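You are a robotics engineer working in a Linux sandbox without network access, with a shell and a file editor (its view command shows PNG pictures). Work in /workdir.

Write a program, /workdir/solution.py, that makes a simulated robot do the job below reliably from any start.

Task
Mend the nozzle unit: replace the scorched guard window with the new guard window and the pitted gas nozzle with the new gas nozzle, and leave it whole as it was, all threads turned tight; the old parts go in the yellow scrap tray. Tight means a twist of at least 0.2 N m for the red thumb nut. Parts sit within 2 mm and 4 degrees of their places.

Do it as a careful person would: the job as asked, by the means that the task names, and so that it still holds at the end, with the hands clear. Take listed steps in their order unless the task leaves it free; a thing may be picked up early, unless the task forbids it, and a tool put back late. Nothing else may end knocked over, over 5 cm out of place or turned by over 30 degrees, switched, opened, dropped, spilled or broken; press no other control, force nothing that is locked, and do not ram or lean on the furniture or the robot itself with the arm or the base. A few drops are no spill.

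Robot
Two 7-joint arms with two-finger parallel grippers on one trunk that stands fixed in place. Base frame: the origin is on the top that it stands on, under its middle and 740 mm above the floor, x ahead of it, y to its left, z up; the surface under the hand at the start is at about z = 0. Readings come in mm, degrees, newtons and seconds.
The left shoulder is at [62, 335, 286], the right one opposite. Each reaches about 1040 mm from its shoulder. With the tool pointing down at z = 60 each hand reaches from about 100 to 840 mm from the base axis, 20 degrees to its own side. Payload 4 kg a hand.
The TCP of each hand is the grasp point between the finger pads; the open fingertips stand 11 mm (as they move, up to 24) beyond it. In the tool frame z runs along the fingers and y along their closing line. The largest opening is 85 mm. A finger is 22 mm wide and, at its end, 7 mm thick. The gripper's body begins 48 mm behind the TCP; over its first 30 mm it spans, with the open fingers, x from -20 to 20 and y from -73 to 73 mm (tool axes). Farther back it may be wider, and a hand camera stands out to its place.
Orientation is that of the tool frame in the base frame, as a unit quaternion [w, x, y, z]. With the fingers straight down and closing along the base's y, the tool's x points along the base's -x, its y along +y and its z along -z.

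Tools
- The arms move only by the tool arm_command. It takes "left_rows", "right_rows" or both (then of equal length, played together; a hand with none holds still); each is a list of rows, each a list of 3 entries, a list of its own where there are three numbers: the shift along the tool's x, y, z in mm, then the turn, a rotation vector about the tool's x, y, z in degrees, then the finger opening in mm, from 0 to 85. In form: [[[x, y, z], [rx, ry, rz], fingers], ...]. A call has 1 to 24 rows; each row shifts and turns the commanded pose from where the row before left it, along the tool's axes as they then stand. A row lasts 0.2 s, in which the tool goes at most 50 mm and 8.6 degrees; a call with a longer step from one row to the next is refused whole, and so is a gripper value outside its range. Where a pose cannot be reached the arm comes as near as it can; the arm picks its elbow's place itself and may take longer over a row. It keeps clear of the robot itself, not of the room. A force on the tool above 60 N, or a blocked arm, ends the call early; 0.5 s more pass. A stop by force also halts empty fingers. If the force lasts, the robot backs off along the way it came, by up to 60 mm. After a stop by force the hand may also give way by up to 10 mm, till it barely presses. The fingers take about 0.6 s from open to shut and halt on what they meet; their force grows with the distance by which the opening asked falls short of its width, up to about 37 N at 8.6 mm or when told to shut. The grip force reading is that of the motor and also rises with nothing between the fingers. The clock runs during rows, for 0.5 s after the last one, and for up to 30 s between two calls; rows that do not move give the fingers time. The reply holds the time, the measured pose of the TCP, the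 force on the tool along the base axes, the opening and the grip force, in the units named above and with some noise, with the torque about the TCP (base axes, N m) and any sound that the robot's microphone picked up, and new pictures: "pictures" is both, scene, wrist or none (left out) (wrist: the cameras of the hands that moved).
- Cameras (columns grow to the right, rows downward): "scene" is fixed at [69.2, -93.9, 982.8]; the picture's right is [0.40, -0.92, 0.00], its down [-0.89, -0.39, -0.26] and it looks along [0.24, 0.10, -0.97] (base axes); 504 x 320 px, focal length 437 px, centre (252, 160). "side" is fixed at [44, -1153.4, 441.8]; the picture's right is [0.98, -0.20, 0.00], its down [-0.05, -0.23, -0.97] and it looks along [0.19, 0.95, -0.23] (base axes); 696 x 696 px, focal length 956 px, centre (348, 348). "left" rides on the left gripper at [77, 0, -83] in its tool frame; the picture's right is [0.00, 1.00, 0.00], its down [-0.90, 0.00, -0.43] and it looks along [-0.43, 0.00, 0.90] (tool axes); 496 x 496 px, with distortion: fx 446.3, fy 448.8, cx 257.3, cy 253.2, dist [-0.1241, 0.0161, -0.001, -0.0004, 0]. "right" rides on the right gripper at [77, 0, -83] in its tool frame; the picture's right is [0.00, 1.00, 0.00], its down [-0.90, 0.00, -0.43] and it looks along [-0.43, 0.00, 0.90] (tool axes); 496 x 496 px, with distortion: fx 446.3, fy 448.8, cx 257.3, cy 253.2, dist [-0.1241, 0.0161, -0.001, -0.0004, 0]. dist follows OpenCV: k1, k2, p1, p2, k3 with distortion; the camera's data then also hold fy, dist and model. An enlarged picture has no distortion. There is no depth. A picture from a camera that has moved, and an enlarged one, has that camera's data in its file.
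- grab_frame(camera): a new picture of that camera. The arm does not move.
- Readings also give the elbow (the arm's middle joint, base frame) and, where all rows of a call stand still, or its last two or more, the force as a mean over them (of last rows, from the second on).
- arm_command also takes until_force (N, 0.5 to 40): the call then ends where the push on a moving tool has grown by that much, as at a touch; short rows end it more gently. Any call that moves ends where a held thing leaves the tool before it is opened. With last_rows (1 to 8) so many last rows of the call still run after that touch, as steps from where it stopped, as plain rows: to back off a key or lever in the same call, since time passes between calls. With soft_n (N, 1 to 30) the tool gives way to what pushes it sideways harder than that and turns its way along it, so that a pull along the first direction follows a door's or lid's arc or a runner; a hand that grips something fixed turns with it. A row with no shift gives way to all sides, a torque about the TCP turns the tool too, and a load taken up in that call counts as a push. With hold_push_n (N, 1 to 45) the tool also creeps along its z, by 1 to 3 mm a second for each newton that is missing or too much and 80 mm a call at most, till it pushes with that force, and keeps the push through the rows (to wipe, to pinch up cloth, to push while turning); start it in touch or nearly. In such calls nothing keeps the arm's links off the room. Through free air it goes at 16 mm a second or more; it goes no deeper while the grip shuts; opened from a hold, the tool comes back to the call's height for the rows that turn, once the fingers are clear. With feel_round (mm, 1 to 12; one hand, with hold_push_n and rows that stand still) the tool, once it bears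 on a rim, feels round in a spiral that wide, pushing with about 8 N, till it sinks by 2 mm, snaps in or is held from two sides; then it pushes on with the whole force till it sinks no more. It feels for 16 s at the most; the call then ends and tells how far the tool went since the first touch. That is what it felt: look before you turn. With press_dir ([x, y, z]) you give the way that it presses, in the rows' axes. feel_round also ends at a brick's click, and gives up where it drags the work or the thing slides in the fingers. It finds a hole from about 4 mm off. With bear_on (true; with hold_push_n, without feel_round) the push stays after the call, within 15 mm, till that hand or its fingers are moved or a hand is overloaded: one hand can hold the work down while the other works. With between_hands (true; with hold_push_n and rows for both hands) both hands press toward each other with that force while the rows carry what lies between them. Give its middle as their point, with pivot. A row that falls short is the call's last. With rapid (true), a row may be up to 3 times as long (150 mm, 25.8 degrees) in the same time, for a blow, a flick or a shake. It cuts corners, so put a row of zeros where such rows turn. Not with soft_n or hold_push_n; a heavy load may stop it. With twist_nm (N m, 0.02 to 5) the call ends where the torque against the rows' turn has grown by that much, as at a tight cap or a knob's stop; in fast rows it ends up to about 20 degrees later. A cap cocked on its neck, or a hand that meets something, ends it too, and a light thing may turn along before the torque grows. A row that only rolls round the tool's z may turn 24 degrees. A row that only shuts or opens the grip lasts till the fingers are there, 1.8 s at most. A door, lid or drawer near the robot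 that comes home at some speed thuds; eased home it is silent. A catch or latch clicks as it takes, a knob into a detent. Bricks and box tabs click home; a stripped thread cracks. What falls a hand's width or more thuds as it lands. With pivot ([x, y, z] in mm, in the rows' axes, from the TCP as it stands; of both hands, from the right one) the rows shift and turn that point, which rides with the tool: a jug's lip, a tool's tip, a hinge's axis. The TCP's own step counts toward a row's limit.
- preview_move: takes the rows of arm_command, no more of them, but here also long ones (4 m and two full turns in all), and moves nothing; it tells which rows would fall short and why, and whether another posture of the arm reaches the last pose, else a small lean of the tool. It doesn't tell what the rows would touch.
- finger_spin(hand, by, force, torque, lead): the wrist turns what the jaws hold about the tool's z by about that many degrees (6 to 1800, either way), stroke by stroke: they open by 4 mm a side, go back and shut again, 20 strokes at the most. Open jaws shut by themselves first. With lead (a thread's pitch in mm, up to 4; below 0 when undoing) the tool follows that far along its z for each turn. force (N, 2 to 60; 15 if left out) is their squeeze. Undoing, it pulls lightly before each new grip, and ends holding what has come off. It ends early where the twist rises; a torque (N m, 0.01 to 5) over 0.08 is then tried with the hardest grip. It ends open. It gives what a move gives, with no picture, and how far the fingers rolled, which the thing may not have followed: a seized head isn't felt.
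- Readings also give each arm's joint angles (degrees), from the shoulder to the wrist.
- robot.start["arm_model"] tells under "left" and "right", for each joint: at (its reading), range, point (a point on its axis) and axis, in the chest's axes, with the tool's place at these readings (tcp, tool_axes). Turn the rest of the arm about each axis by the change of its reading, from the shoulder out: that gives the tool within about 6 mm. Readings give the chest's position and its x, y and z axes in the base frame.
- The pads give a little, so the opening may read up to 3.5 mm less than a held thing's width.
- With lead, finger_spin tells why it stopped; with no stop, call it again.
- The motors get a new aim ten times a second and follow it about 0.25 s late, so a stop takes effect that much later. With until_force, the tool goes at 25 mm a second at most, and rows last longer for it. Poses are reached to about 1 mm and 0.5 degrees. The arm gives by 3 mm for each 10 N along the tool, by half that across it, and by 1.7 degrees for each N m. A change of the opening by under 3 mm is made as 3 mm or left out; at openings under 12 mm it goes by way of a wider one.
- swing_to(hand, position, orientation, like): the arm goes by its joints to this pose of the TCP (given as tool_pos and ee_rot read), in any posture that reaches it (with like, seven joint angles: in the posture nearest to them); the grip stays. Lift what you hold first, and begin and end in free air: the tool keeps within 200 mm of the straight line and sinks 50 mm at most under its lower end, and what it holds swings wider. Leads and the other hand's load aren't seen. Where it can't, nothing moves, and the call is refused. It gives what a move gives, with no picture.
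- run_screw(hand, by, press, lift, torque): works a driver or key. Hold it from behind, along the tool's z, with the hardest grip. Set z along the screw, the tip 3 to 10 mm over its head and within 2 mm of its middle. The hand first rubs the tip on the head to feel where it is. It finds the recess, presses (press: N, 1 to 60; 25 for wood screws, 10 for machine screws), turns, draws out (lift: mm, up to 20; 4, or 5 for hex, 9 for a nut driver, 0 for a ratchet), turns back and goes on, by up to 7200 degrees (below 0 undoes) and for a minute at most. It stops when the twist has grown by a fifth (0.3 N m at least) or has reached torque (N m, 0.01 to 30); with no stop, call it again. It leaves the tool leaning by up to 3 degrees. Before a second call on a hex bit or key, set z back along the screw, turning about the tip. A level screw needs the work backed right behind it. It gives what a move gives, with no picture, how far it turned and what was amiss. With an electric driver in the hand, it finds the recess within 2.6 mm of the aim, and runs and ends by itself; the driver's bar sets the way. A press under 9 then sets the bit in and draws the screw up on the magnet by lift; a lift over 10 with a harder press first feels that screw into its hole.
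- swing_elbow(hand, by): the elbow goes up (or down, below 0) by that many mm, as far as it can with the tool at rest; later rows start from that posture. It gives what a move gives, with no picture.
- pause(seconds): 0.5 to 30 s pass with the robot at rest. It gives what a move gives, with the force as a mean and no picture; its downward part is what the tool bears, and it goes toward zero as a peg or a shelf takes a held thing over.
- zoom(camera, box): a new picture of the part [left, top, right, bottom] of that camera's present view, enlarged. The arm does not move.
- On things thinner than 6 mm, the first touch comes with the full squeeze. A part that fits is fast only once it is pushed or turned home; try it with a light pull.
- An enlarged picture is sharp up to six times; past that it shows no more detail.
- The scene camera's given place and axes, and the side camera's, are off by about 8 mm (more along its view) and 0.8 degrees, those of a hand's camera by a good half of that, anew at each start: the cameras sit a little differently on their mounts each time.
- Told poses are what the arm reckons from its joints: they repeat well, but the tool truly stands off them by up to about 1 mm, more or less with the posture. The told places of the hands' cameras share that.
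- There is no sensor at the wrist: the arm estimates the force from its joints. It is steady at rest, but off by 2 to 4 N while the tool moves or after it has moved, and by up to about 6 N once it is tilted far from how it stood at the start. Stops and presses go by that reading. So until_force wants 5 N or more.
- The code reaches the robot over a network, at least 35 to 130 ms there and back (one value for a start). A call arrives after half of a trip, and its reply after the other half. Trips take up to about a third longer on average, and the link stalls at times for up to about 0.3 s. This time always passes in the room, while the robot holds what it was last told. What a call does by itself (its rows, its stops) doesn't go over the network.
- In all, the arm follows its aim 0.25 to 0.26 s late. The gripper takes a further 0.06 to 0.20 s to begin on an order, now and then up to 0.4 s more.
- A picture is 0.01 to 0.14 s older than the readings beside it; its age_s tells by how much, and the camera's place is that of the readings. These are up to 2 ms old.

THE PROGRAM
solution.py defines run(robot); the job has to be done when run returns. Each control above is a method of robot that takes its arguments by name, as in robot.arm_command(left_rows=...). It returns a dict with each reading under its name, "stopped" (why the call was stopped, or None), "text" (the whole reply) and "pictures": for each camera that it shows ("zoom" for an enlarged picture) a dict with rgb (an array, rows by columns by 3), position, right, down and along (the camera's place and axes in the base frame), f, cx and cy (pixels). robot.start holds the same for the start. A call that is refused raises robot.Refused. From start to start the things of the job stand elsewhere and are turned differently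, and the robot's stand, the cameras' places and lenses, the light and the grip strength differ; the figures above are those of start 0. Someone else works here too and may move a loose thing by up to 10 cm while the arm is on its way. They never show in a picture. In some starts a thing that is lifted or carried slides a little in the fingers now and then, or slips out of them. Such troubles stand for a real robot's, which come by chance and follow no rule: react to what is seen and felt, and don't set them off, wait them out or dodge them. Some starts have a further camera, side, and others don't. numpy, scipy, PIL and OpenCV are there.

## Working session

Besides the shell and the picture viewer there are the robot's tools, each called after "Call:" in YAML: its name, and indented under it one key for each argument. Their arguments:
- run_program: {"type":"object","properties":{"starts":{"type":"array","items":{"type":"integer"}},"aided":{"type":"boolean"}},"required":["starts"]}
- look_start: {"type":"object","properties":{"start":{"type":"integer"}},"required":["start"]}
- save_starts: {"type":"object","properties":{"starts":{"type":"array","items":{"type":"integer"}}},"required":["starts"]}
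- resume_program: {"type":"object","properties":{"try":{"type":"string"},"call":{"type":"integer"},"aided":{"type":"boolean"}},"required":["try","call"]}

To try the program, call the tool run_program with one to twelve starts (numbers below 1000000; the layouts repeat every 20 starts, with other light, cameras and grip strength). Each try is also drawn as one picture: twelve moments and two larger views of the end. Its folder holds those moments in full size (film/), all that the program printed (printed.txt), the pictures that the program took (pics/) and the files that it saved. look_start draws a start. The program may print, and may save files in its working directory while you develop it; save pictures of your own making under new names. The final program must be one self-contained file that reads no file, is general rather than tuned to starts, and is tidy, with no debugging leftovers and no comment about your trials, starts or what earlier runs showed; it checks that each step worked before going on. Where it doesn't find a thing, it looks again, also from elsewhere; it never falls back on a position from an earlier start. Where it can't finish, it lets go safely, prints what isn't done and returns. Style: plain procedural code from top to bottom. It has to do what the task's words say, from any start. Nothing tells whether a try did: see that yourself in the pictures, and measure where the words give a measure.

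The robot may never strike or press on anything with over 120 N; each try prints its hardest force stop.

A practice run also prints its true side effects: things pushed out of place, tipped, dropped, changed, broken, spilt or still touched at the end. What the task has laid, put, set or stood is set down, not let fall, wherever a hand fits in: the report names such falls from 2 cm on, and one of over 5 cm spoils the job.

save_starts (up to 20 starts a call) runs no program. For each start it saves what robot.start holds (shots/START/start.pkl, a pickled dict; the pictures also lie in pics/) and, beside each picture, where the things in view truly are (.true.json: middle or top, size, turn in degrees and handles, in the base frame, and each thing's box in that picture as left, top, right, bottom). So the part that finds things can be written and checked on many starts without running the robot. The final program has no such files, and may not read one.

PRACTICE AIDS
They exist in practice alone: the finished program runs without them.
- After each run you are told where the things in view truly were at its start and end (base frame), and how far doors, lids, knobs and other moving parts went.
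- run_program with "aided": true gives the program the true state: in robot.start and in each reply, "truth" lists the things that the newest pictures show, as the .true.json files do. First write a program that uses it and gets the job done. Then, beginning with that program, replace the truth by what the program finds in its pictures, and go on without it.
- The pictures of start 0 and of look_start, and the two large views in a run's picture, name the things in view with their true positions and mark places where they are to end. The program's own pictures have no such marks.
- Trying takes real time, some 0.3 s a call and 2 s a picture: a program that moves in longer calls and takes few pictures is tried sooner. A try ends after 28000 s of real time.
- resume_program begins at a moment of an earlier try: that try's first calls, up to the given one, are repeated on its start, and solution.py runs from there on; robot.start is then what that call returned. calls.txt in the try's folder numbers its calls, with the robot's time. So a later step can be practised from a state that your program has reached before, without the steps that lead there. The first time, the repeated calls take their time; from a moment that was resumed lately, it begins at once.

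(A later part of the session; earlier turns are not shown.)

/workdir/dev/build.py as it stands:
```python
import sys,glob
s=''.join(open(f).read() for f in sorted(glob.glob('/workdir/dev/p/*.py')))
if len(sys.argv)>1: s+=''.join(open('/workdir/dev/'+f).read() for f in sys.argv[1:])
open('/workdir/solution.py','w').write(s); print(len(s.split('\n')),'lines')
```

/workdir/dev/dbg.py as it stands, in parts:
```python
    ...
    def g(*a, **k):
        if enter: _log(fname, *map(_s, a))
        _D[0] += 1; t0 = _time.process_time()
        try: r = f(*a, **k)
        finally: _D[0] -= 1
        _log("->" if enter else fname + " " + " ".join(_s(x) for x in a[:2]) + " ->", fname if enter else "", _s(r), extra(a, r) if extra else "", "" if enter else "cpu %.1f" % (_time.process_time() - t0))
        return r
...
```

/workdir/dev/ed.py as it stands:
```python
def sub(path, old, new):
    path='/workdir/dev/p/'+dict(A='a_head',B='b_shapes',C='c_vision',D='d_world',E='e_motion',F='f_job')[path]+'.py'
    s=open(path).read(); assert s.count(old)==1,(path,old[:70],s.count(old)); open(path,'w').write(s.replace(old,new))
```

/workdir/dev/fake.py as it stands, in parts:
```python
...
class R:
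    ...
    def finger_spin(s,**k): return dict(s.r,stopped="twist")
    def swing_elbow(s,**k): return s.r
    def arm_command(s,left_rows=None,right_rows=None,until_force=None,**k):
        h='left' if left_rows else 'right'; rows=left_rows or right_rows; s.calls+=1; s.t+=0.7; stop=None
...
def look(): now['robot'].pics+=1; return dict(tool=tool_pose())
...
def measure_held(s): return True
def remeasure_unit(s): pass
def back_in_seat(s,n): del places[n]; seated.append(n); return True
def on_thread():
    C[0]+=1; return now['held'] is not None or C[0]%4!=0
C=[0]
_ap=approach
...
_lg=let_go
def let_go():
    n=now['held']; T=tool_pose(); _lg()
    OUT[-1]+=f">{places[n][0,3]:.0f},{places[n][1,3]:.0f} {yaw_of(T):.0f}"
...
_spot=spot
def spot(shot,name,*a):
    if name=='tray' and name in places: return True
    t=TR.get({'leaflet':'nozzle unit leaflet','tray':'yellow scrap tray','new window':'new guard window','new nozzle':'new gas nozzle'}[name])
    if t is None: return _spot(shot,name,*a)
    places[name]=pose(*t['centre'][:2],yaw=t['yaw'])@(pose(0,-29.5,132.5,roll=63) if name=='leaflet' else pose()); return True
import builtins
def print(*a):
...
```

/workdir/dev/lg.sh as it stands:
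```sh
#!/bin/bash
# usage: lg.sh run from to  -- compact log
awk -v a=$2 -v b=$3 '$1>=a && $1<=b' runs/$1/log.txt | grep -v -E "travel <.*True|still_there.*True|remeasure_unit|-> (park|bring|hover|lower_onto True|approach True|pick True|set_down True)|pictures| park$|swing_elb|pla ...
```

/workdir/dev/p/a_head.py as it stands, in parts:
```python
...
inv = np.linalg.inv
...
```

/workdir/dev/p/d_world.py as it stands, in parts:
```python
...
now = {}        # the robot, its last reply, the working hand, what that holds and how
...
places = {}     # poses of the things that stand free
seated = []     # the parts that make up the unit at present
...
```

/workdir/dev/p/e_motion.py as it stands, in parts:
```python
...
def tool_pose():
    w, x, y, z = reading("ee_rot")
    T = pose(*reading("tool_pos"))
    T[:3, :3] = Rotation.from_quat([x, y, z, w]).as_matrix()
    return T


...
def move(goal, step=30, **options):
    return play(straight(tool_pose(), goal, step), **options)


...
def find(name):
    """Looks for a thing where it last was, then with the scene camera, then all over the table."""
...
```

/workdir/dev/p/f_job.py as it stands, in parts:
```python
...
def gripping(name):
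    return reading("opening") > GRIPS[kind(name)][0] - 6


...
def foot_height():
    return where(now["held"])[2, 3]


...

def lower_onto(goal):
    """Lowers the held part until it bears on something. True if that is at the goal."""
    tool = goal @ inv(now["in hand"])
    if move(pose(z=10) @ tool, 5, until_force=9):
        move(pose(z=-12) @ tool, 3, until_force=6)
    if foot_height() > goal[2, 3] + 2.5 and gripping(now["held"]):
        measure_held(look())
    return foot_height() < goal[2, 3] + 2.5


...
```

```bash
cd /workdir; python3 - <<'E'
exec(open('/workdir/dev/ed.py').read())
sub('F','''    if foot_height() > goal[2, 3] + 2.5 and gripping(now["held"]):
        measure_held(look())
    return foot_height() < goal[2, 3] + 2.5''','''    if foot_height() > goal[2, 3] + 4 and gripping(now["held"]):
        measure_held(look())
    return foot_height() < goal[2, 3] + 4''')
s=open('dev/fake.py').read()
s=s.replace("def back_in_seat(s,n): del places[n]; seated.append(n); return True","def back_in_seat(s,n):\n    if places[n][2,3]<50: return False\n    del places[n]; seated.append(n); return True\ndef find(n): pass")
s=s.replace("def let_go():\n    n=now['held']; T=tool_pose(); _lg()","def let_go(G):\n    n=now['held']; T=tool_pose(); _lg(G)")
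s=s.replace("def spot(shot,name,*a):","def spot(shot,name,*a,**k):").replace("_spot(shot,name,*a)","_spot(shot,name,*a,**k)")
s=s.replace("    def swing_elbow(s,**k): return s.r","    def swing_elbow(s,**k): return s.r\n    def swing_to(s,**k): return s.r")
s=s.replace("def lower","def lower").replace("import builtins","_lo=lower_onto\ndef lower_onto(g): move(g@inv(now['in hand'])); return True\nimport builtins")
open('dev/fake.py','w').write(s)
E
python3 dev/fake.py 3 4 16 19 2>&1 | cut -c1-420; python3 dev/build.py dbg.py
```

```text
3 t=533 calls=265 pics=70 cpu=4 firstnut R -99/0>470,-140 30 | seconnut R -106/0>570,-140 70 | retainer R -0/0>395,-215 -30 | old nzle R -30/0>704,-85 -25 | blockock L -0/0>220,-240 -30 | old wdow R 10/-15>766,-101 -5 | new wdow R -5/0>470,-15 0 | blockock L -30/0>470,-15 -0 | new nzle L -108/0>470,-15 -50 | retainer L -30/0>470,-15 -0 | firstnut L -0/0>418,-15 176 | seconnut L -40/0>522,-15 -177
4 t=487 calls=255 pics=70 cpu=4 firstnut R -87/0>185,30 150 | seconnut R -97/0>235,105 150 | retainer R 90/-0>260,230 30 | old nzle R 50/15>302,-321 67 | blockock R 90/15>160,-120 60 | old wdow R 80/15>294,-257 87 | new wdow R 49/0>335,-20 50 | blockock R 60/15>335,-20 90 | new nzle R 86/-0>335,-20 80 | retainer R 30/-0>335,-20 90 | firstnut R 90/-0>335,32 -87 | seconnut R 60/0>335,-72 -97
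16 t=576 calls=271 pics=70 cpu=4 firstnut R -84/0>235,30 130 | seconnut R -98/0>235,130 170 | retainer L -90/0>110,-145 -90 | old nzle L -90/-15>207,-385 -86 | blockock L -90/0>210,-270 0 | old wdow R 80/15>223,-447 -66 | new wdow R -2/15>235,-120 80 | blockock L 0/-0>235,-120 -90 | new nzle R 83/-0>235,-120 80 | retainer L -90/0>235,-120 -90 | firstnut L -50/0>235,-68 154 | seconnut R 70/0>235,-172 -98
19 t=515 calls=262 pics=70 cpu=4 firstnut R -82/0>260,155 150 | seconnut R -91/0>185,105 170 | retainer R 90/0>160,205 30 | old nzle L -60/0>233,-303 -109 | blockock L -90/0>335,-195 -30 | old wdow L -110/-15>201,-359 -109 | new wdow L -46/0>285,-20 -50 | blockock L -30/0>285,-20 -90 | new nzle L 23/-0>285,-20 -40 | retainer R 30/0>285,-20 90 | firstnut R 90/0>285,32 -82 | seconnut R 60/0>285,-72 -91
1428 lines
```

Call:
run_program:
  starts: [4,5,6,7,9,15,16,17,18,19,8,12]
  aided: true

```text
start 4: the program ran to its end; ended at 822 s after 452 calls; force stops 0; side effects: none; picture: runs/011_start4/film.png
truly, at the start (base frame, mm): new guard window middle [345.0, 113.0, 7.0], turned -11.0 degrees; cross jet block middle [335.0, -20.0, 79.0], turned -90.0 degrees; new gas nozzle middle [150.0, 144.0, 24.0], turned 16.0 degrees; nozzle retainer middle [335.0, -20.0, 95.0], turned -90.0 degrees; red thumb nut middle [335.0, 32.0, 106.0], turned -90.0 degrees; red thumb nut middle [335.0, -72.0, 106.0], turned -90.0 degrees; pitted gas nozzle middle [335.0, -20.0, 110.0], turned -90.0 degrees; yellow scrap tray top [298.0, -289.0, 4.0], turned -83.0 degrees; nozzle unit leaflet middle [610.0, -67.0, 133.0], turned -98.0 degrees; yellow scrap tray middle [298.0, -289.0, 15.0], turned -83.0 degrees
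truly, at the end (base frame, mm): new guard window middle [335.0, -20.0, 69.0], turned -11.0 degrees; cross jet block middle [335.0, -20.0, 79.0], turned -90.0 degrees; new gas nozzle middle [335.0, -20.0, 110.0], turned 16.0 degrees; nozzle retainer middle [335.0, -20.0, 95.0], turned -90.0 degrees; red thumb nut middle [335.0, 32.0, 106.0], turned 2.0 degrees; red thumb nut middle [335.0, -72.0, 106.0], turned 51.0 degrees; scorched guard window middle [301.0, -322.0, 11.0], turned -113.0 degrees; pitted gas nozzle middle [287.0, -254.0, 28.0], turned -93.0 degrees; yellow scrap tray top [298.0, -289.0, 4.0], turned -83.0 degrees
[144] the retainer slipped out of the fingers
[160] the retainer slipped out of the fingers
t=822 calls=452 cpu=37

start 5: the program ran to its end; ended at 780 s after 416 calls; force stops 0; side effects: none; picture: runs/011_start5/film.png
truly, at the start (base frame, mm): new guard window middle [335.0, 150.0, 7.0], turned 33.0 degrees; cross jet block middle [285.0, 30.0, 79.0], turned -90.0 degrees; new gas nozzle middle [291.0, 226.0, 24.0], turned -91.0 degrees; nozzle retainer middle [285.0, 30.0, 95.0], turned -90.0 degrees; red thumb nut middle [285.0, 82.0, 106.0], turned -90.0 degrees; red thumb nut middle [285.0, -22.0, 106.0], turned -90.0 degrees; pitted gas nozzle middle [285.0, 30.0, 110.0], turned -90.0 degrees; yellow scrap tray top [157.0, -138.0, 4.0], turned -96.0 degrees; nozzle unit leaflet middle [541.0, 145.0, 133.0], turned -92.0 degrees; yellow scrap tray middle [157.0, -138.0, 15.0], turned -96.0 degrees
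truly, at the end (base frame, mm): new guard window middle [285.0, 30.0, 69.0], turned 32.0 degrees; cross jet block middle [285.0, 30.0, 79.0], turned -90.0 degrees; new gas nozzle middle [285.0, 30.0, 110.0], turned -91.0 degrees; nozzle retainer middle [285.0, 30.0, 95.0], turned -90.0 degrees; red thumb nut middle [285.0, 82.0, 106.0], turned 24.0 degrees; red thumb nut middle [285.0, -22.0, 106.0], turned -14.0 degrees; scorched guard window middle [160.0, -107.0, 11.0], turned -121.0 degrees; pitted gas nozzle middle [153.0, -170.0, 28.0], turned -124.0 degrees; yellow scrap tray top [157.0, -138.0, 4.0], turned -96.0 degrees
t=780 calls=416 cpu=36

start 6: the program ran to its end; ended at 758 s after 412 calls; force stops 0; side effects: none; picture: runs/011_start6/film.png
truly, at the start (base frame, mm): new guard window middle [256.0, 34.0, 7.0], turned -14.0 degrees; cross jet block middle [335.0, -70.0, 79.0], turned -90.0 degrees; new gas nozzle middle [343.0, 127.0, 24.0], turned -34.0 degrees; nozzle retainer middle [335.0, -70.0, 95.0], turned -90.0 degrees; red thumb nut middle [335.0, -18.0, 106.0], turned -90.0 degrees; red thumb nut middle [335.0, -122.0, 106.0], turned -90.0 degrees; pitted gas nozzle middle [335.0, -70.0, 110.0], turned -90.0 degrees; yellow scrap tray top [316.0, -293.0, 4.0], turned -94.0 degrees; nozzle unit leaflet middle [628.0, -173.0, 133.0], turned -92.0 degrees; yellow scrap tray middle [316.0, -293.0, 15.0], turned -94.0 degrees
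truly, at the end (base frame, mm): new guard window middle [335.0, -70.0, 69.0], turned -14.0 degrees; cross jet block middle [335.0, -70.0, 79.0], turned -90.0 degrees; new gas nozzle middle [335.0, -69.0, 110.0], turned -34.0 degrees; nozzle retainer middle [335.0, -70.0, 95.0], turned -90.0 degrees; red thumb nut middle [335.0, -18.0, 106.0], turned -53.0 degrees; red thumb nut middle [335.0, -122.0, 106.0], turned -10.0 degrees; scorched guard window middle [314.0, -321.0, 11.0], turned -104.0 degrees; pitted gas nozzle middle [318.0, -257.0, 28.0], turned -74.0 degrees; yellow scrap tray top [316.0, -293.0, 4.0], turned -94.0 degrees
t=758 calls=412 cpu=36

start 7: the program ran to its end; ended at 796 s after 417 calls; force stops 0; side effects: none; picture: runs/011_start7/film.png
truly, at the start (base frame, mm): new guard window middle [191.0, -124.0, 7.0], turned 13.0 degrees; cross jet block middle [185.0, 30.0, 79.0], turned -90.0 degrees; new gas nozzle middle [177.0, 260.0, 24.0], turned -86.0 degrees; nozzle retainer middle [185.0, 30.0, 95.0], turned -90.0 degrees; red thumb nut middle [185.0, 82.0, 106.0], turned -90.0 degrees; red thumb nut middle [185.0, -22.0, 106.0], turned -90.0 degrees; pitted gas nozzle middle [185.0, 30.0, 110.0], turned -90.0 degrees; yellow scrap tray top [252.0, -277.0, 4.0], turned -57.0 degrees; nozzle unit leaflet middle [396.0, 117.0, 133.0], turned -75.0 degrees; yellow scrap tray middle [252.0, -277.0, 15.0], turned -57.0 degrees
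truly, at the end (base frame, mm): new guard window middle [185.0, 30.0, 69.0], turned 13.0 degrees; cross jet block middle [185.0, 30.0, 79.0], turned -90.0 degrees; new gas nozzle middle [185.0, 30.0, 110.0], turned -56.0 degrees; nozzle retainer middle [185.0, 30.0, 95.0], turned -90.0 degrees; red thumb nut middle [185.0, 82.0, 106.0], turned -30.0 degrees; red thumb nut middle [185.0, -22.0, 106.0], turned -30.0 degrees; scorched guard window middle [270.0, -305.0, 11.0], turned -67.0 degrees; pitted gas nozzle middle [231.0, -250.0, 28.0], turned -87.0 degrees; yellow scrap tray top [252.0, -277.0, 4.0], turned -57.0 degrees
t=796 calls=417 cpu=36

start 9: the program ran to its end; ended at 793 s after 419 calls; force stops 0; side effects: none; picture: runs/011_start9/film.png
truly, at the start (base frame, mm): new guard window middle [386.0, 108.0, 7.0], turned 110.0 degrees; cross jet block middle [285.0, 130.0, 79.0], turned -90.0 degrees; new gas nozzle middle [207.0, 133.0, 24.0], turned 128.0 degrees; nozzle retainer middle [285.0, 130.0, 95.0], turned -90.0 degrees; red thumb nut middle [285.0, 182.0, 106.0], turned -90.0 degrees; red thumb nut middle [285.0, 78.0, 106.0], turned -90.0 degrees; pitted gas nozzle middle [285.0, 130.0, 110.0], turned -90.0 degrees; yellow scrap tray top [219.0, -173.0, 4.0], turned -89.0 degrees; nozzle unit leaflet middle [550.0, 196.0, 133.0], turned -91.0 degrees
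truly, at the end (base frame, mm): new guard window middle [285.0, 130.0, 69.0], turned 99.0 degrees; cross jet block middle [285.0, 130.0, 79.0], turned -90.0 degrees; new gas nozzle middle [285.0, 130.0, 110.0], turned 135.0 degrees; nozzle retainer middle [285.0, 130.0, 95.0], turned -90.0 degrees; red thumb nut middle [285.0, 182.0, 106.0], turned 12.0 degrees; red thumb nut middle [285.0, 78.0, 106.0], turned -1.0 degrees; scorched guard window middle [219.0, -142.0, 11.0], turned -68.0 degrees; pitted gas nozzle middle [219.0, -203.0, 28.0], turned -128.0 degrees; yellow scrap tray top [219.0, -173.0, 4.0], turned -89.0 degrees
t=793 calls=419 cpu=35

start 15: the program ran to its end; ended at 820 s after 428 calls; force stops 0; side effects: none; picture: runs/011_start15/film.png
truly, at the start (base frame, mm): new guard window middle [334.0, 212.0, 7.0], turned 12.0 degrees; cross jet block middle [285.0, 30.0, 79.0], turned -90.0 degrees; new gas nozzle middle [222.0, 164.0, 24.0], turned 85.0 degrees; nozzle retainer middle [285.0, 30.0, 95.0], turned -90.0 degrees; red thumb nut middle [285.0, 82.0, 106.0], turned -90.0 degrees; red thumb nut middle [285.0, -22.0, 106.0], turned -90.0 degrees; pitted gas nozzle middle [285.0, 30.0, 110.0], turned -90.0 degrees; yellow scrap tray top [283.0, -185.0, 4.0], turned -76.0 degrees; nozzle unit leaflet middle [544.0, -51.0, 133.0], turned -80.0 degrees; yellow scrap tray middle [283.0, -185.0, 15.0], turned -76.0 degrees
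truly, at the end (base frame, mm): new guard window middle [285.0, 31.0, 69.0], turned 13.0 degrees; cross jet block middle [285.0, 30.0, 79.0], turned -90.0 degrees; new gas nozzle middle [285.0, 31.0, 110.0], turned 85.0 degrees; nozzle retainer middle [285.0, 31.0, 95.0], turned -90.0 degrees; red thumb nut middle [285.0, 82.0, 106.0], turned -95.0 degrees; red thumb nut middle [285.0, -22.0, 106.0], turned 77.0 degrees; scorched guard window middle [291.0, -218.0, 11.0], turned -106.0 degrees; pitted gas nozzle middle [272.0, -153.0, 28.0], turned -36.0 degrees; yellow scrap tray top [283.0, -186.0, 4.0], turned -76.0 degrees
t=820 calls=428 cpu=37

start 16: the program ran to its end; ended at 912 s after 479 calls; force stops 0; side effects: none; picture: runs/011_start16/film.png
truly, at the start (base frame, mm): new guard window middle [120.0, -1.0, 7.0], turned -2.0 degrees; cross jet block middle [235.0, -120.0, 79.0], turned -90.0 degrees; new gas nozzle middle [130.0, 112.0, 24.0], turned 63.0 degrees; nozzle retainer middle [235.0, -120.0, 95.0], turned -90.0 degrees; red thumb nut middle [235.0, -68.0, 106.0], turned -90.0 degrees; red thumb nut middle [235.0, -172.0, 106.0], turned -90.0 degrees; pitted gas nozzle middle [235.0, -120.0, 110.0], turned -90.0 degrees; yellow scrap tray top [215.0, -416.0, 4.0], turned -76.0 degrees; nozzle unit leaflet middle [430.0, -103.0, 133.0], turned -86.0 degrees; bracket leaflet middle [841.0, -120.0, 133.0], turned 90.0 degrees; yellow scrap tray middle [215.0, -416.0, 15.0], turned -76.0 degrees
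truly, at the end (base frame, mm): new guard window middle [235.0, -120.0, 69.0], turned 128.0 degrees; cross jet block middle [235.0, -120.0, 79.0], turned -90.0 degrees; new gas nozzle middle [235.0, -120.0, 110.0], turned 62.0 degrees; nozzle retainer middle [235.0, -120.0, 95.0], turned -90.0 degrees; red thumb nut middle [235.0, -68.0, 106.0], turned 46.0 degrees; red thumb nut middle [235.0, -172.0, 106.0], turned -23.0 degrees; scorched guard window middle [225.0, -449.0, 11.0], turned 125.0 degrees; pitted gas nozzle middle [208.0, -386.0, 28.0], turned -86.0 degrees; yellow scrap tray top [215.0, -416.0, 4.0], turned -76.0 degrees
[331] the retainer slipped out of the fingers
t=912 calls=479 cpu=40

start 17: the program ran to its end; ended at 810 s after 435 calls; force stops 0; side effects: none; picture: runs/011_start17/film.png
truly, at the start (base frame, mm): new guard window middle [335.0, 212.0, 7.0], turned -83.0 degrees; cross jet block middle [335.0, -20.0, 79.0], turned -90.0 degrees; new gas nozzle middle [243.0, -40.0, 24.0], turned 138.0 degrees; nozzle retainer middle [335.0, -20.0, 95.0], turned -90.0 degrees; red thumb nut middle [335.0, 32.0, 106.0], turned -90.0 degrees; red thumb nut middle [335.0, -72.0, 106.0], turned -90.0 degrees; pitted gas nozzle middle [335.0, -20.0, 110.0], turned -90.0 degrees; yellow scrap tray top [221.0, -286.0, 4.0], turned -71.0 degrees; nozzle unit leaflet middle [565.0, -78.0, 133.0], turned -85.0 degrees; yellow scrap tray middle [221.0, -286.0, 15.0], turned -71.0 degrees
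truly, at the end (base frame, mm): new guard window middle [335.0, -20.0, 69.0], turned -91.0 degrees; cross jet block middle [335.0, -20.0, 79.0], turned -90.0 degrees; new gas nozzle middle [335.0, -20.0, 110.0], turned 78.0 degrees; nozzle retainer middle [335.0, -20.0, 95.0], turned -90.0 degrees; red thumb nut middle [335.0, 32.0, 106.0], turned 7.0 degrees; red thumb nut middle [335.0, -72.0, 106.0], turned -31.0 degrees; scorched guard window middle [231.0, -317.0, 11.0], turned -81.0 degrees; pitted gas nozzle middle [212.0, -254.0, 28.0], turned -100.0 degrees; yellow scrap tray top [221.0, -286.0, 4.0], turned -71.0 degrees
[145] the retainer slipped out of the fingers
t=810 calls=435 cpu=38

start 18: the program ran to its end; ended at 758 s after 411 calls; force stops 0; side effects: none; picture: runs/011_start18/film.png
truly, at the start (base frame, mm): new guard window middle [457.0, 127.0, 7.0], turned -74.0 degrees; cross jet block middle [335.0, -20.0, 79.0], turned -90.0 degrees; new gas nozzle middle [308.0, 253.0, 24.0], turned 2.0 degrees; nozzle retainer middle [335.0, -20.0, 95.0], turned -90.0 degrees; red thumb nut middle [335.0, 32.0, 106.0], turned -90.0 degrees; red thumb nut middle [335.0, -72.0, 106.0], turned -90.0 degrees; pitted gas nozzle middle [335.0, -20.0, 110.0], turned -90.0 degrees; yellow scrap tray top [308.0, -188.0, 4.0], turned 88.0 degrees; nozzle unit leaflet middle [552.0, -143.0, 133.0], turned -84.0 degrees; yellow scrap tray middle [308.0, -188.0, 15.0], turned 88.0 degrees
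truly, at the end (base frame, mm): new guard window middle [335.0, -20.0, 69.0], turned -74.0 degrees; cross jet block middle [335.0, -20.0, 79.0], turned -90.0 degrees; new gas nozzle middle [335.0, -21.0, 110.0], turned 2.0 degrees; nozzle retainer middle [335.0, -20.0, 95.0], turned -90.0 degrees; red thumb nut middle [335.0, 32.0, 106.0], turned 10.0 degrees; red thumb nut middle [335.0, -72.0, 106.0], turned -26.0 degrees; scorched guard window middle [304.0, -219.0, 11.0], turned -73.0 degrees; pitted gas nozzle middle [304.0, -153.0, 28.0], turned -42.0 degrees; yellow scrap tray top [308.0, -188.0, 4.0], turned 88.0 degrees
t=758 calls=411 cpu=42

start 19: the program ran to its end; ended at 772 s after 423 calls; force stops 0; side effects: none; picture: runs/011_start19/film.png
truly, at the start (base frame, mm): new guard window middle [166.0, -6.0, 7.0], turned -96.0 degrees; cross jet block middle [285.0, -20.0, 79.0], turned -90.0 degrees; new gas nozzle middle [358.0, 70.0, 24.0], turned 73.0 degrees; nozzle retainer middle [285.0, -20.0, 95.0], turned -90.0 degrees; red thumb nut middle [285.0, 32.0, 106.0], turned -90.0 degrees; red thumb nut middle [285.0, -72.0, 106.0], turned -90.0 degrees; pitted gas nozzle middle [285.0, -20.0, 110.0], turned -90.0 degrees; yellow scrap tray top [217.0, -331.0, 4.0], turned -119.0 degrees; nozzle unit leaflet middle [551.0, 12.0, 133.0], turned -81.0 degrees; yellow scrap tray middle [217.0, -331.0, 15.0], turned -119.0 degrees
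truly, at the end (base frame, mm): new guard window middle [285.0, -20.0, 69.0], turned -106.0 degrees; cross jet block middle [285.0, -20.0, 79.0], turned -90.0 degrees; new gas nozzle middle [285.0, -21.0, 110.0], turned 73.0 degrees; nozzle retainer middle [285.0, -20.0, 95.0], turned -90.0 degrees; red thumb nut middle [285.0, 32.0, 106.0], turned 7.0 degrees; red thumb nut middle [285.0, -72.0, 106.0], turned 8.0 degrees; scorched guard window middle [202.0, -360.0, 11.0], turned -89.0 degrees; pitted gas nozzle middle [231.0, -306.0, 28.0], turned -138.0 degrees; yellow scrap tray top [217.0, -331.0, 4.0], turned -119.0 degrees
t=772 calls=423 cpu=42

start 8: the program ran to its end; ended at 794 s after 418 calls; force stops 0; side effects: none; picture: runs/011_start8/film.png
truly, at the start (base frame, mm): new guard window middle [430.0, 274.0, 7.0], turned 99.0 degrees; cross jet block middle [335.0, -20.0, 79.0], turned -90.0 degrees; new gas nozzle middle [421.0, 190.0, 24.0], turned -23.0 degrees; nozzle retainer middle [335.0, -20.0, 95.0], turned -90.0 degrees; red thumb nut middle [335.0, 32.0, 106.0], turned -90.0 degrees; red thumb nut middle [335.0, -72.0, 106.0], turned -90.0 degrees; pitted gas nozzle middle [335.0, -20.0, 110.0], turned -90.0 degrees; yellow scrap tray top [380.0, -331.0, 4.0], turned -72.0 degrees; nozzle unit leaflet middle [599.0, -123.0, 133.0], turned -88.0 degrees; yellow scrap tray middle [380.0, -331.0, 15.0], turned -72.0 degrees
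truly, at the end (base frame, mm): new guard window middle [335.0, -20.0, 69.0], turned 58.0 degrees; cross jet block middle [335.0, -20.0, 79.0], turned -90.0 degrees; new gas nozzle middle [335.0, -20.0, 110.0], turned -23.0 degrees; nozzle retainer middle [335.0, -19.0, 95.0], turned -90.0 degrees; red thumb nut middle [335.0, 32.0, 106.0], turned -28.0 degrees; red thumb nut middle [335.0, -72.0, 106.0], turned 1.0 degrees; scorched guard window middle [369.0, -301.0, 11.0], turned -42.0 degrees; pitted gas nozzle middle [385.0, -357.0, 28.0], turned -82.0 degrees; yellow scrap tray top [380.0, -331.0, 4.0], turned -72.0 degrees
t=794 calls=418 cpu=36

start 12: the program ran to its end; ended at 795 s after 417 calls; force stops 0; side effects: none; picture: runs/011_start12/film.png
truly, at the start (base frame, mm): new guard window middle [304.0, 87.0, 7.0], turned 147.0 degrees; cross jet block middle [335.0, -20.0, 79.0], turned -90.0 degrees; new gas nozzle middle [267.0, 271.0, 24.0], turned 33.0 degrees; nozzle retainer middle [335.0, -20.0, 95.0], turned -90.0 degrees; red thumb nut middle [335.0, 32.0, 106.0], turned -90.0 degrees; red thumb nut middle [335.0, -72.0, 106.0], turned -90.0 degrees; pitted gas nozzle middle [335.0, -20.0, 110.0], turned -90.0 degrees; yellow scrap tray top [237.0, -243.0, 4.0], turned -61.0 degrees; nozzle unit leaflet middle [593.0, -17.0, 133.0], turned -82.0 degrees; yellow scrap tray middle [237.0, -243.0, 15.0], turned -61.0 degrees
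truly, at the end (base frame, mm): new guard window middle [335.0, -20.0, 69.0], turned 147.0 degrees; cross jet block middle [335.0, -20.0, 79.0], turned -90.0 degrees; new gas nozzle middle [335.0, -20.0, 110.0], turned 13.0 degrees; nozzle retainer middle [335.0, -20.0, 95.0], turned -90.0 degrees; red thumb nut middle [335.0, 32.0, 106.0], turned -34.0 degrees; red thumb nut middle [335.0, -72.0, 106.0], turned -8.0 degrees; scorched guard window middle [253.0, -271.0, 11.0], turned -70.0 degrees; pitted gas nozzle middle [215.0, -214.0, 28.0], turned -91.0 degrees; yellow scrap tray top [237.0, -243.0, 4.0], turned -61.0 degrees
t=794 calls=417 cpu=34
```

```bash
cd /workdir; python3 dev/ev.py 011 300; dev/lg.sh 011_start4 136 162 175; echo; dev/lg.sh 011_start17 139 149 175; echo; dev/lg.sh 011_start16 324 335 175
```

```text
start4 el 422 spin 2T,0T | 4::swing 8::swing 22::swing 82:firnut:seatF 134:secnut:seatF 144:retasi:"the retainer slipped out of the" 145:retasi:find 160:retasi:STOP: the held thing left the tool; the comma 160:retasi:"the retainer slipped out of the" 161:retasi:find 168:retasi:swing 189:retasi:seatF 208:oldnoz:seatF 228:bloas
start5 el 475 spin 1T,36T | 4::swing 8::swing 22::swing 83:firnut:seatF 135:secnut:seatF 155:retasi:seatF 158:oldnoz:swing 177:oldnoz:seatF 197:bloasi:seatF 216:oldwin:seatF 403:secnut:find 406:secnut:seatF 406:secnut:find 409:secnut:seatF 409:secnut:find 412:secnut:seatF 416:secnut:swing
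start6 el 442 spin 221T,47T | 4::swing 8::swing 23::swing 83:firnut:seatF 135:secnut:seatF 155:retasi:seatF 174:oldnoz:seatF 194:bloasi:seatF 213:oldwin:seatF 249:blouni:feel 400:secnut:find 403:secnut:seatF 403:secnut:find 406:secnut:seatF 406:secnut:find 409:secnut:seatF 412:secnut:swing
start7 el 441 spin 10T,15T | 4::swing 8::swing 23::swing 84:firnut:seatF 136:secnut:seatF 156:retasi:seatF 159:oldnoz:swing 179:oldnoz:seatF 199:bloasi:seatF 218:oldwin:seatF 406:secnut:find 409:secnut:seatF 409:secnut:find 412:secnut:seatF 412:secnut:find 415:secnut:seatF
start8 el 417 spin 57T,1T | 4::swing 22::swing 82:firnut:seatF 134:secnut:seatF 154:retasi:seatF 173:oldnoz:seatF 193:bloasi:seatF 212:oldwin:seatF 216:newwin:approF 220:newwin:swing 406:secnut:find 409:secnut:seatF 409:secnut:find 412:secnut:seatF 412:secnut:find 415:secnut:seatF 418:secnut:swing
start9 el 440 spin 17T,1T | 4::swing 8::swing 81:firnut:seatF 134:secnut:seatF 154:retasi:seatF 176:oldnoz:seatF 196:bloasi:seatF 215:oldwin:seatF 257:newnoz:approF 408:secnut:find 411:secnut:seatF 411:secnut:find 414:secnut:seatF 414:secnut:find 417:secnut:seatF
start12 el 438 spin 43T,2T | 7::swing 22::swing 82:firnut:seatF 134:secnut:seatF 154:retasi:seatF 158:oldnoz:swing 178:oldnoz:seatF 198:bloasi:seatF 217:oldwin:seatF 405:secnut:find 408:secnut:seatF 408:secnut:find 411:secnut:seatF 411:secnut:find 414:secnut:seatF 417:secnut:swing
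start15 el 472 spin 122T,242T | 4::swing 8::swing 22::swing 83:firnut:seatF 135:secnut:seatF 155:retasi:seatF 174:oldnoz:seatF 177:bloasi:swing 197:bloasi:seatF 216:oldwin:seatF 220:newwin:approF 239:newwin:seatF 239:newwin:find 246:blouni:approF 416:secnut:find 419:secnut:seatF 419:secnut:find 422:secnut:seatF 422:secnut:find 425
start16 el 442 spin 43T,1T | 4::swing 8::swing 23::swing 83:firnut:seatF 135:secnut:seatF 139:retasi:swing 160:retasi:seatF 174:oldnoz:set_dF 182:oldnoz:seatF 202:bloasi:seatF 224:oldwin:seatF 235:newwin:inserF 235:newwin:inserF 243:newwin:seatF 265:blouni:swing 293:newnoz:approF 330:retuni:STOP: the held thing left the tool; t
start17 el 434 spin 42T,72T | 4::swing 21::swing 81:firnut:seatF 133:secnut:seatF 144:retasi:STOP: the held thing left the tool; the comma 144:retasi:heldF 145:retasi:"the retainer slipped out of the" 146:retasi:find 169:retasi:seatF 173:oldnoz:swing 193:oldnoz:seatF 213:bloasi:seatF 232:oldwin:seatF 236:newwin:approF 423:secnut
start18 el 435 spin 1T,0T | 4::swing 8::swing 22::swing 82:firnut:seatF 134:secnut:seatF 154:retasi:seatF 173:oldnoz:seatF 193:bloasi:seatF 212:oldwin:seatF 216:newwin:approF 400:secnut:find 403:secnut:seatF 403:secnut:find 406:secnut:seatF 406:secnut:find 409:secnut:seatF
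start19 el 450 spin 1T,11T | 4::swing 8::swing 23::swing 84:firnut:seatF 136:secnut:seatF 156:retasi:seatF 159:oldnoz:swing 179:oldnoz:seatF 199:bloasi:seatF 218:oldwin:seatF 405:secnut:find 408:secnut:seatF 408:secnut:find 411:secnut:seatF 411:secnut:find 414:secnut:seatF 417:secnut:swing 421:secnut:seatF
137 * R 8 <335.5 -21.8 178.0|90.5 0.0> o 68.5 F [ 1.6 0. -0.3] Tz 0.01 j7 12 el 284,-292,640 
139 * R 4 <334.5 -19.8 126.7|90.2 0.1> o 68.5 F [ 1.8 -0.3 0.7] Tz 0.03 j7 8 el 306,-271,622 
141 * R 3 {uf: 9} <334.0 -19.2 113.2|90.2 -0.2> o 68.5 F [ 1.6 -0.6 0.5] Tz 0.05 j7 6 el 314,-268,616 
143 * R 1 <334.3 -19.3 113.4|90.2 -0.3> o 54.0 F [ 0.7 -0.4 0.6] Tz 0.10 j7 6 el 313,-268,616 
143 take retainer <0.0 0.0 21.4|0.0 0.0> -> None <0.3 0.0 21.4|0.0 0.0> 
144 * R 2 <334.2 -18.9 128.6|90.2 -0.3> o 43.5 F [1.1 0.8 0.1] Tz -0.17 j7 7 el 306,-274,622 
144 PRINT the retainer slipped out of the fingers
145 * R 1 <334.6 -19.1 128.5|90.2 -0.3> o 68.8 F [1.3 0.2 0.7] Tz -0.10 j7 7 el 306,-274,622 
145 find retainer
145 look_over (334.26,-19.12,0) 240
147 * R 6 <334.3 32.4 240.0|90.0 0.1> o 68.8 F [ 0.9 -0.7 -0.1] Tz 0.01 j7 11 el 283,-264,637 
148 -> look_over shot 
148 measure shot retainer -> (<334.8 -19.7 92.9|90.4 -0.1 0.2>,1.56) ERR [-0.2 0.3 0.9] yaw 0.4 tilt 0 raw 0.96 
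148 back_in_seat shot retainer -> True 
148 -> find None 
148 -> pick False 
148 pick retainer aside 1
148 approach retainer right <0.0 0.0 21.4|0.0 0.0>
149 * R 1 <334.4 32.2 240.1|90.0 0.1> o 68.8 F [ 0.9 -0.6 0.1] Tz 0.00 j7 11 el 282,-265,637 
151 * R 4 <335.2 -19.9 178.1|90.5 0.0> o 68.8 F [1. 0.6 0.4] Tz -0.08 j7 12 el 285,-291,640 
153 * R 4 <334.8 -19.0 126.2|90.5 0.1> o 68.8 F [1.7 0. 1.9] Tz 0.07 j7 8 el 307,-271,622 
155 * R 3 {uf: 9} <334.2 -20.3 113.5|90.5 0.1> o 68.8 F [ 2. -0.6 0.6] Tz -0.01 j7 6 el 314,-268,616 
157 * R 1 <334.5 -20.3 113.7|90.5 0.0> o 54.0 F [ 1.6 -1. 1.6] Tz 0.02 j7 6 el 314,-268,616 
157 take retainer <0.0 0.0 21.4|0.0 0.0> -> None <-0.5 0.0 21.7|0.0 0.0> 
158 * R 2 <334.3 -20.2 128.8|90.5 0.0> o 54.0 F [ 2. 0.3 -0.9] Tz -0.35 j7 8 el 307,-274,622 
159 measure shot retainer -> (<334.2 -19.9 107.0|90.4 0.6 0.1>,1.50) ERR [-0.8 0.1 -0. ] yaw 0.4 tilt 0 raw 0.90 
159 measure shot retainer -> (<334.2 -19.9 106.9|90.4 0.7 0.1>,1.49) ERR [-0.8 0.1 -0.1] yaw 0.4 tilt 0 raw 0.89 
159 measure_held shot -> True <-0.6 -0.1 21.8|0.0 -0.5> 
160 * R 4 <334.2 -20.0 161.7|90.5 -0.1> o 18.5 F [ 1. -0.3 0.9] Tz -0.16 j7 11 el 291,-286,635 STOP stopped in row 4 (right hand): the held thing left the tool; the commanded 
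160 PRINT the retainer slipped out of the fingers
161 * R 1 <334.2 -19.9 161.6|90.5 -0.1> o 68.0 F [ 0.9 -0.6 0.9] Tz -0.14 j7 11 el 291,-286,635 
161 find retainer
161 look_over (334.15,-19.54,0) 240

140 * R 3 {uf: 9} <335.3 -21.2 113.5|89.4 0.1> o 68.5 F [-0.4 0.6 1.3] Tz 0.31 j7 5 el 319,-271,612 
142 * R 1 <335.5 -21.1 114.0|89.4 0.1> o 54.0 F [-0.3 0.1 2.1] Tz 0.35 j7 5 el 318,-271,613 
142 take retainer <0.0 0.0 21.4|0.0 0.0> -> None <-0.6 0.0 22.0|0.0 0.0> 
143 * R 2 <335.6 -20.8 129.3|89.4 0.1> o 54.0 F [ 0. -0.2 -0.4] Tz 0.06 j7 6 el 312,-277,619 
144 measure shot retainer -> (None,0) raw 0.21 
144 measure shot retainer -> (None,0) raw 0.36 
144 measure_held shot -> False <-0.6 0.0 22.0|0.0 0.0> 
145 * R 4 <335.3 -21.2 163.9|89.4 0.0> o 25.9 F [-0.1 0. -0.3] Tz 0.33 j7 9 el 295,-289,633 
145 PRINT the retainer slipped out of the fingers
146 * R 1 <335.3 -20.8 163.8|89.4 0.0> o 68.5 F [0. 0.2 1.6] Tz 0.31 j7 9 el 295,-289,632 
146 find retainer
146 look_over (335.31,-20.57,0) 240
148 * R 4 <335.7 31.3 240.4|89.8 0.2> o 68.5 F [1.2 0.3 0.6] Tz 0.16 j7 11 el 286,-266,635 
149 -> look_over shot 
149 measure shot retainer -> (<335.4 -20.6 92.0|89.7 0.1 -0.1>,1.54) ERR [ 0.4 -0.6 -0. ] yaw -0.3 tilt 0 raw 0.94 
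149 back_in_seat shot retainer -> True 
149 -> find None 
149 -> pick False 
149 pick retainer aside 1
149 approach retainer right <0.0 0.0 21.4|0.0 0.0>

324 * L 1 <110.0 -144.4 21.4|-89.4 -0.1> o 53.9 F [ 1.8 -0.7 1.6] Tz 0.10 j7 -16 el 168,45,576 
324 take retainer <-0.0 -0.0 21.4|180.0 0.0> -> None <0.6 -0.0 21.4|180.0 0.0> 
325 * L 2 <110.6 -144.8 35.9|-89.4 -0.1> o 53.9 F [-0.2 1.4 -2. ] Tz 0.13 j7 -15 el 168,53,584 
326 measure shot retainer -> (<110.4 -144.8 14.5|90.6 -0.4 0.1>,1.46) ERR [ 0.4 0.2 -0.5] yaw 0.6 tilt 0 raw 0.86 
326 measure shot retainer -> (<110.4 -144.7 14.5|90.6 -0.7 0.3>,1.47) ERR [ 0.4 0.2 -0.5] yaw 0.6 tilt 0 raw 0.87 
326 measure_held shot -> True <-0.1 -0.0 21.6|-179.9 -0.5> 
326 insert retainer
326 line_up retainer
326 hover retainer unit
328 * L 10 <234.6 -120.0 167.9|-89.6 -0.2> o 53.9 F [-0.6 -0.2 -0.5] Tz 0.11 j7 6 el 210,152,636 
329 measure shot retainer -> (<234.2 -120.8 147.2|90.2 0.1 -0.1>,1.54) ERR [0.2 0.2 0.2] yaw 0.2 tilt 0 raw 0.94 
329 measure shot retainer -> (<234.2 -120.8 147.3|90.2 0.3 -0.2>,1.52) ERR [0.2 0.2 0.3] yaw 0.2 tilt 0 raw 0.92 
329 measure_held shot -> True <0.5 -0.0 20.9|-179.9 -0.2> 
330 * L 3 {uf: 9} <235.1 -120.1 158.8|-89.6 -0.2> o 12.1 F [ 1.1 -0.4 1.8] Tz 0.09 j7 6 el 212,148,633 STOP stopped in row 3 (left hand): the held thing left the tool; the com
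330 -> line_up <235.2 -120.1 92.0|90.4 0.0 -0.0> 
331 * L 13 {uf: 10} <235.0 -120.7 158.0|-89.6 -0.2> o 0.0 F [1.4 0.1 1.3] Tz 0.01 j7 6 el 213,147,633 TOUCH3
331 PRINT the retainer slipped out of the fingers
332 * L 1 <235.1 -120.0 157.8|-89.6 -0.2> o 67.9 F [ 1.4 -1.9 0.2] Tz 0.04 j7 6 el 213,148,633 
332 find retainer
332 look_over (235.02,-121.25,0) 240
334 * L 5 <234.6 -173.3 239.5|-90.2 0.0> o 67.9 F [0.2 1.2 0.9] Tz 0.33 j7 7 el 203,130,627 
335 -> look_over shot 
335 measure shot retainer -> (<235.0 -120.0 92.1|90.4 -0.2 0.0>,1.55) ERR [ 0. -0. 0.1] yaw 0.4 tilt 0 raw 0.95 
335 back_in_seat shot retainer -> True 
335 -> find None 
335 -> insert False 
335 pick retainer unit 1
335 approach retainer left <-0.0 -0.0 21.4|180.0 0.0>
```

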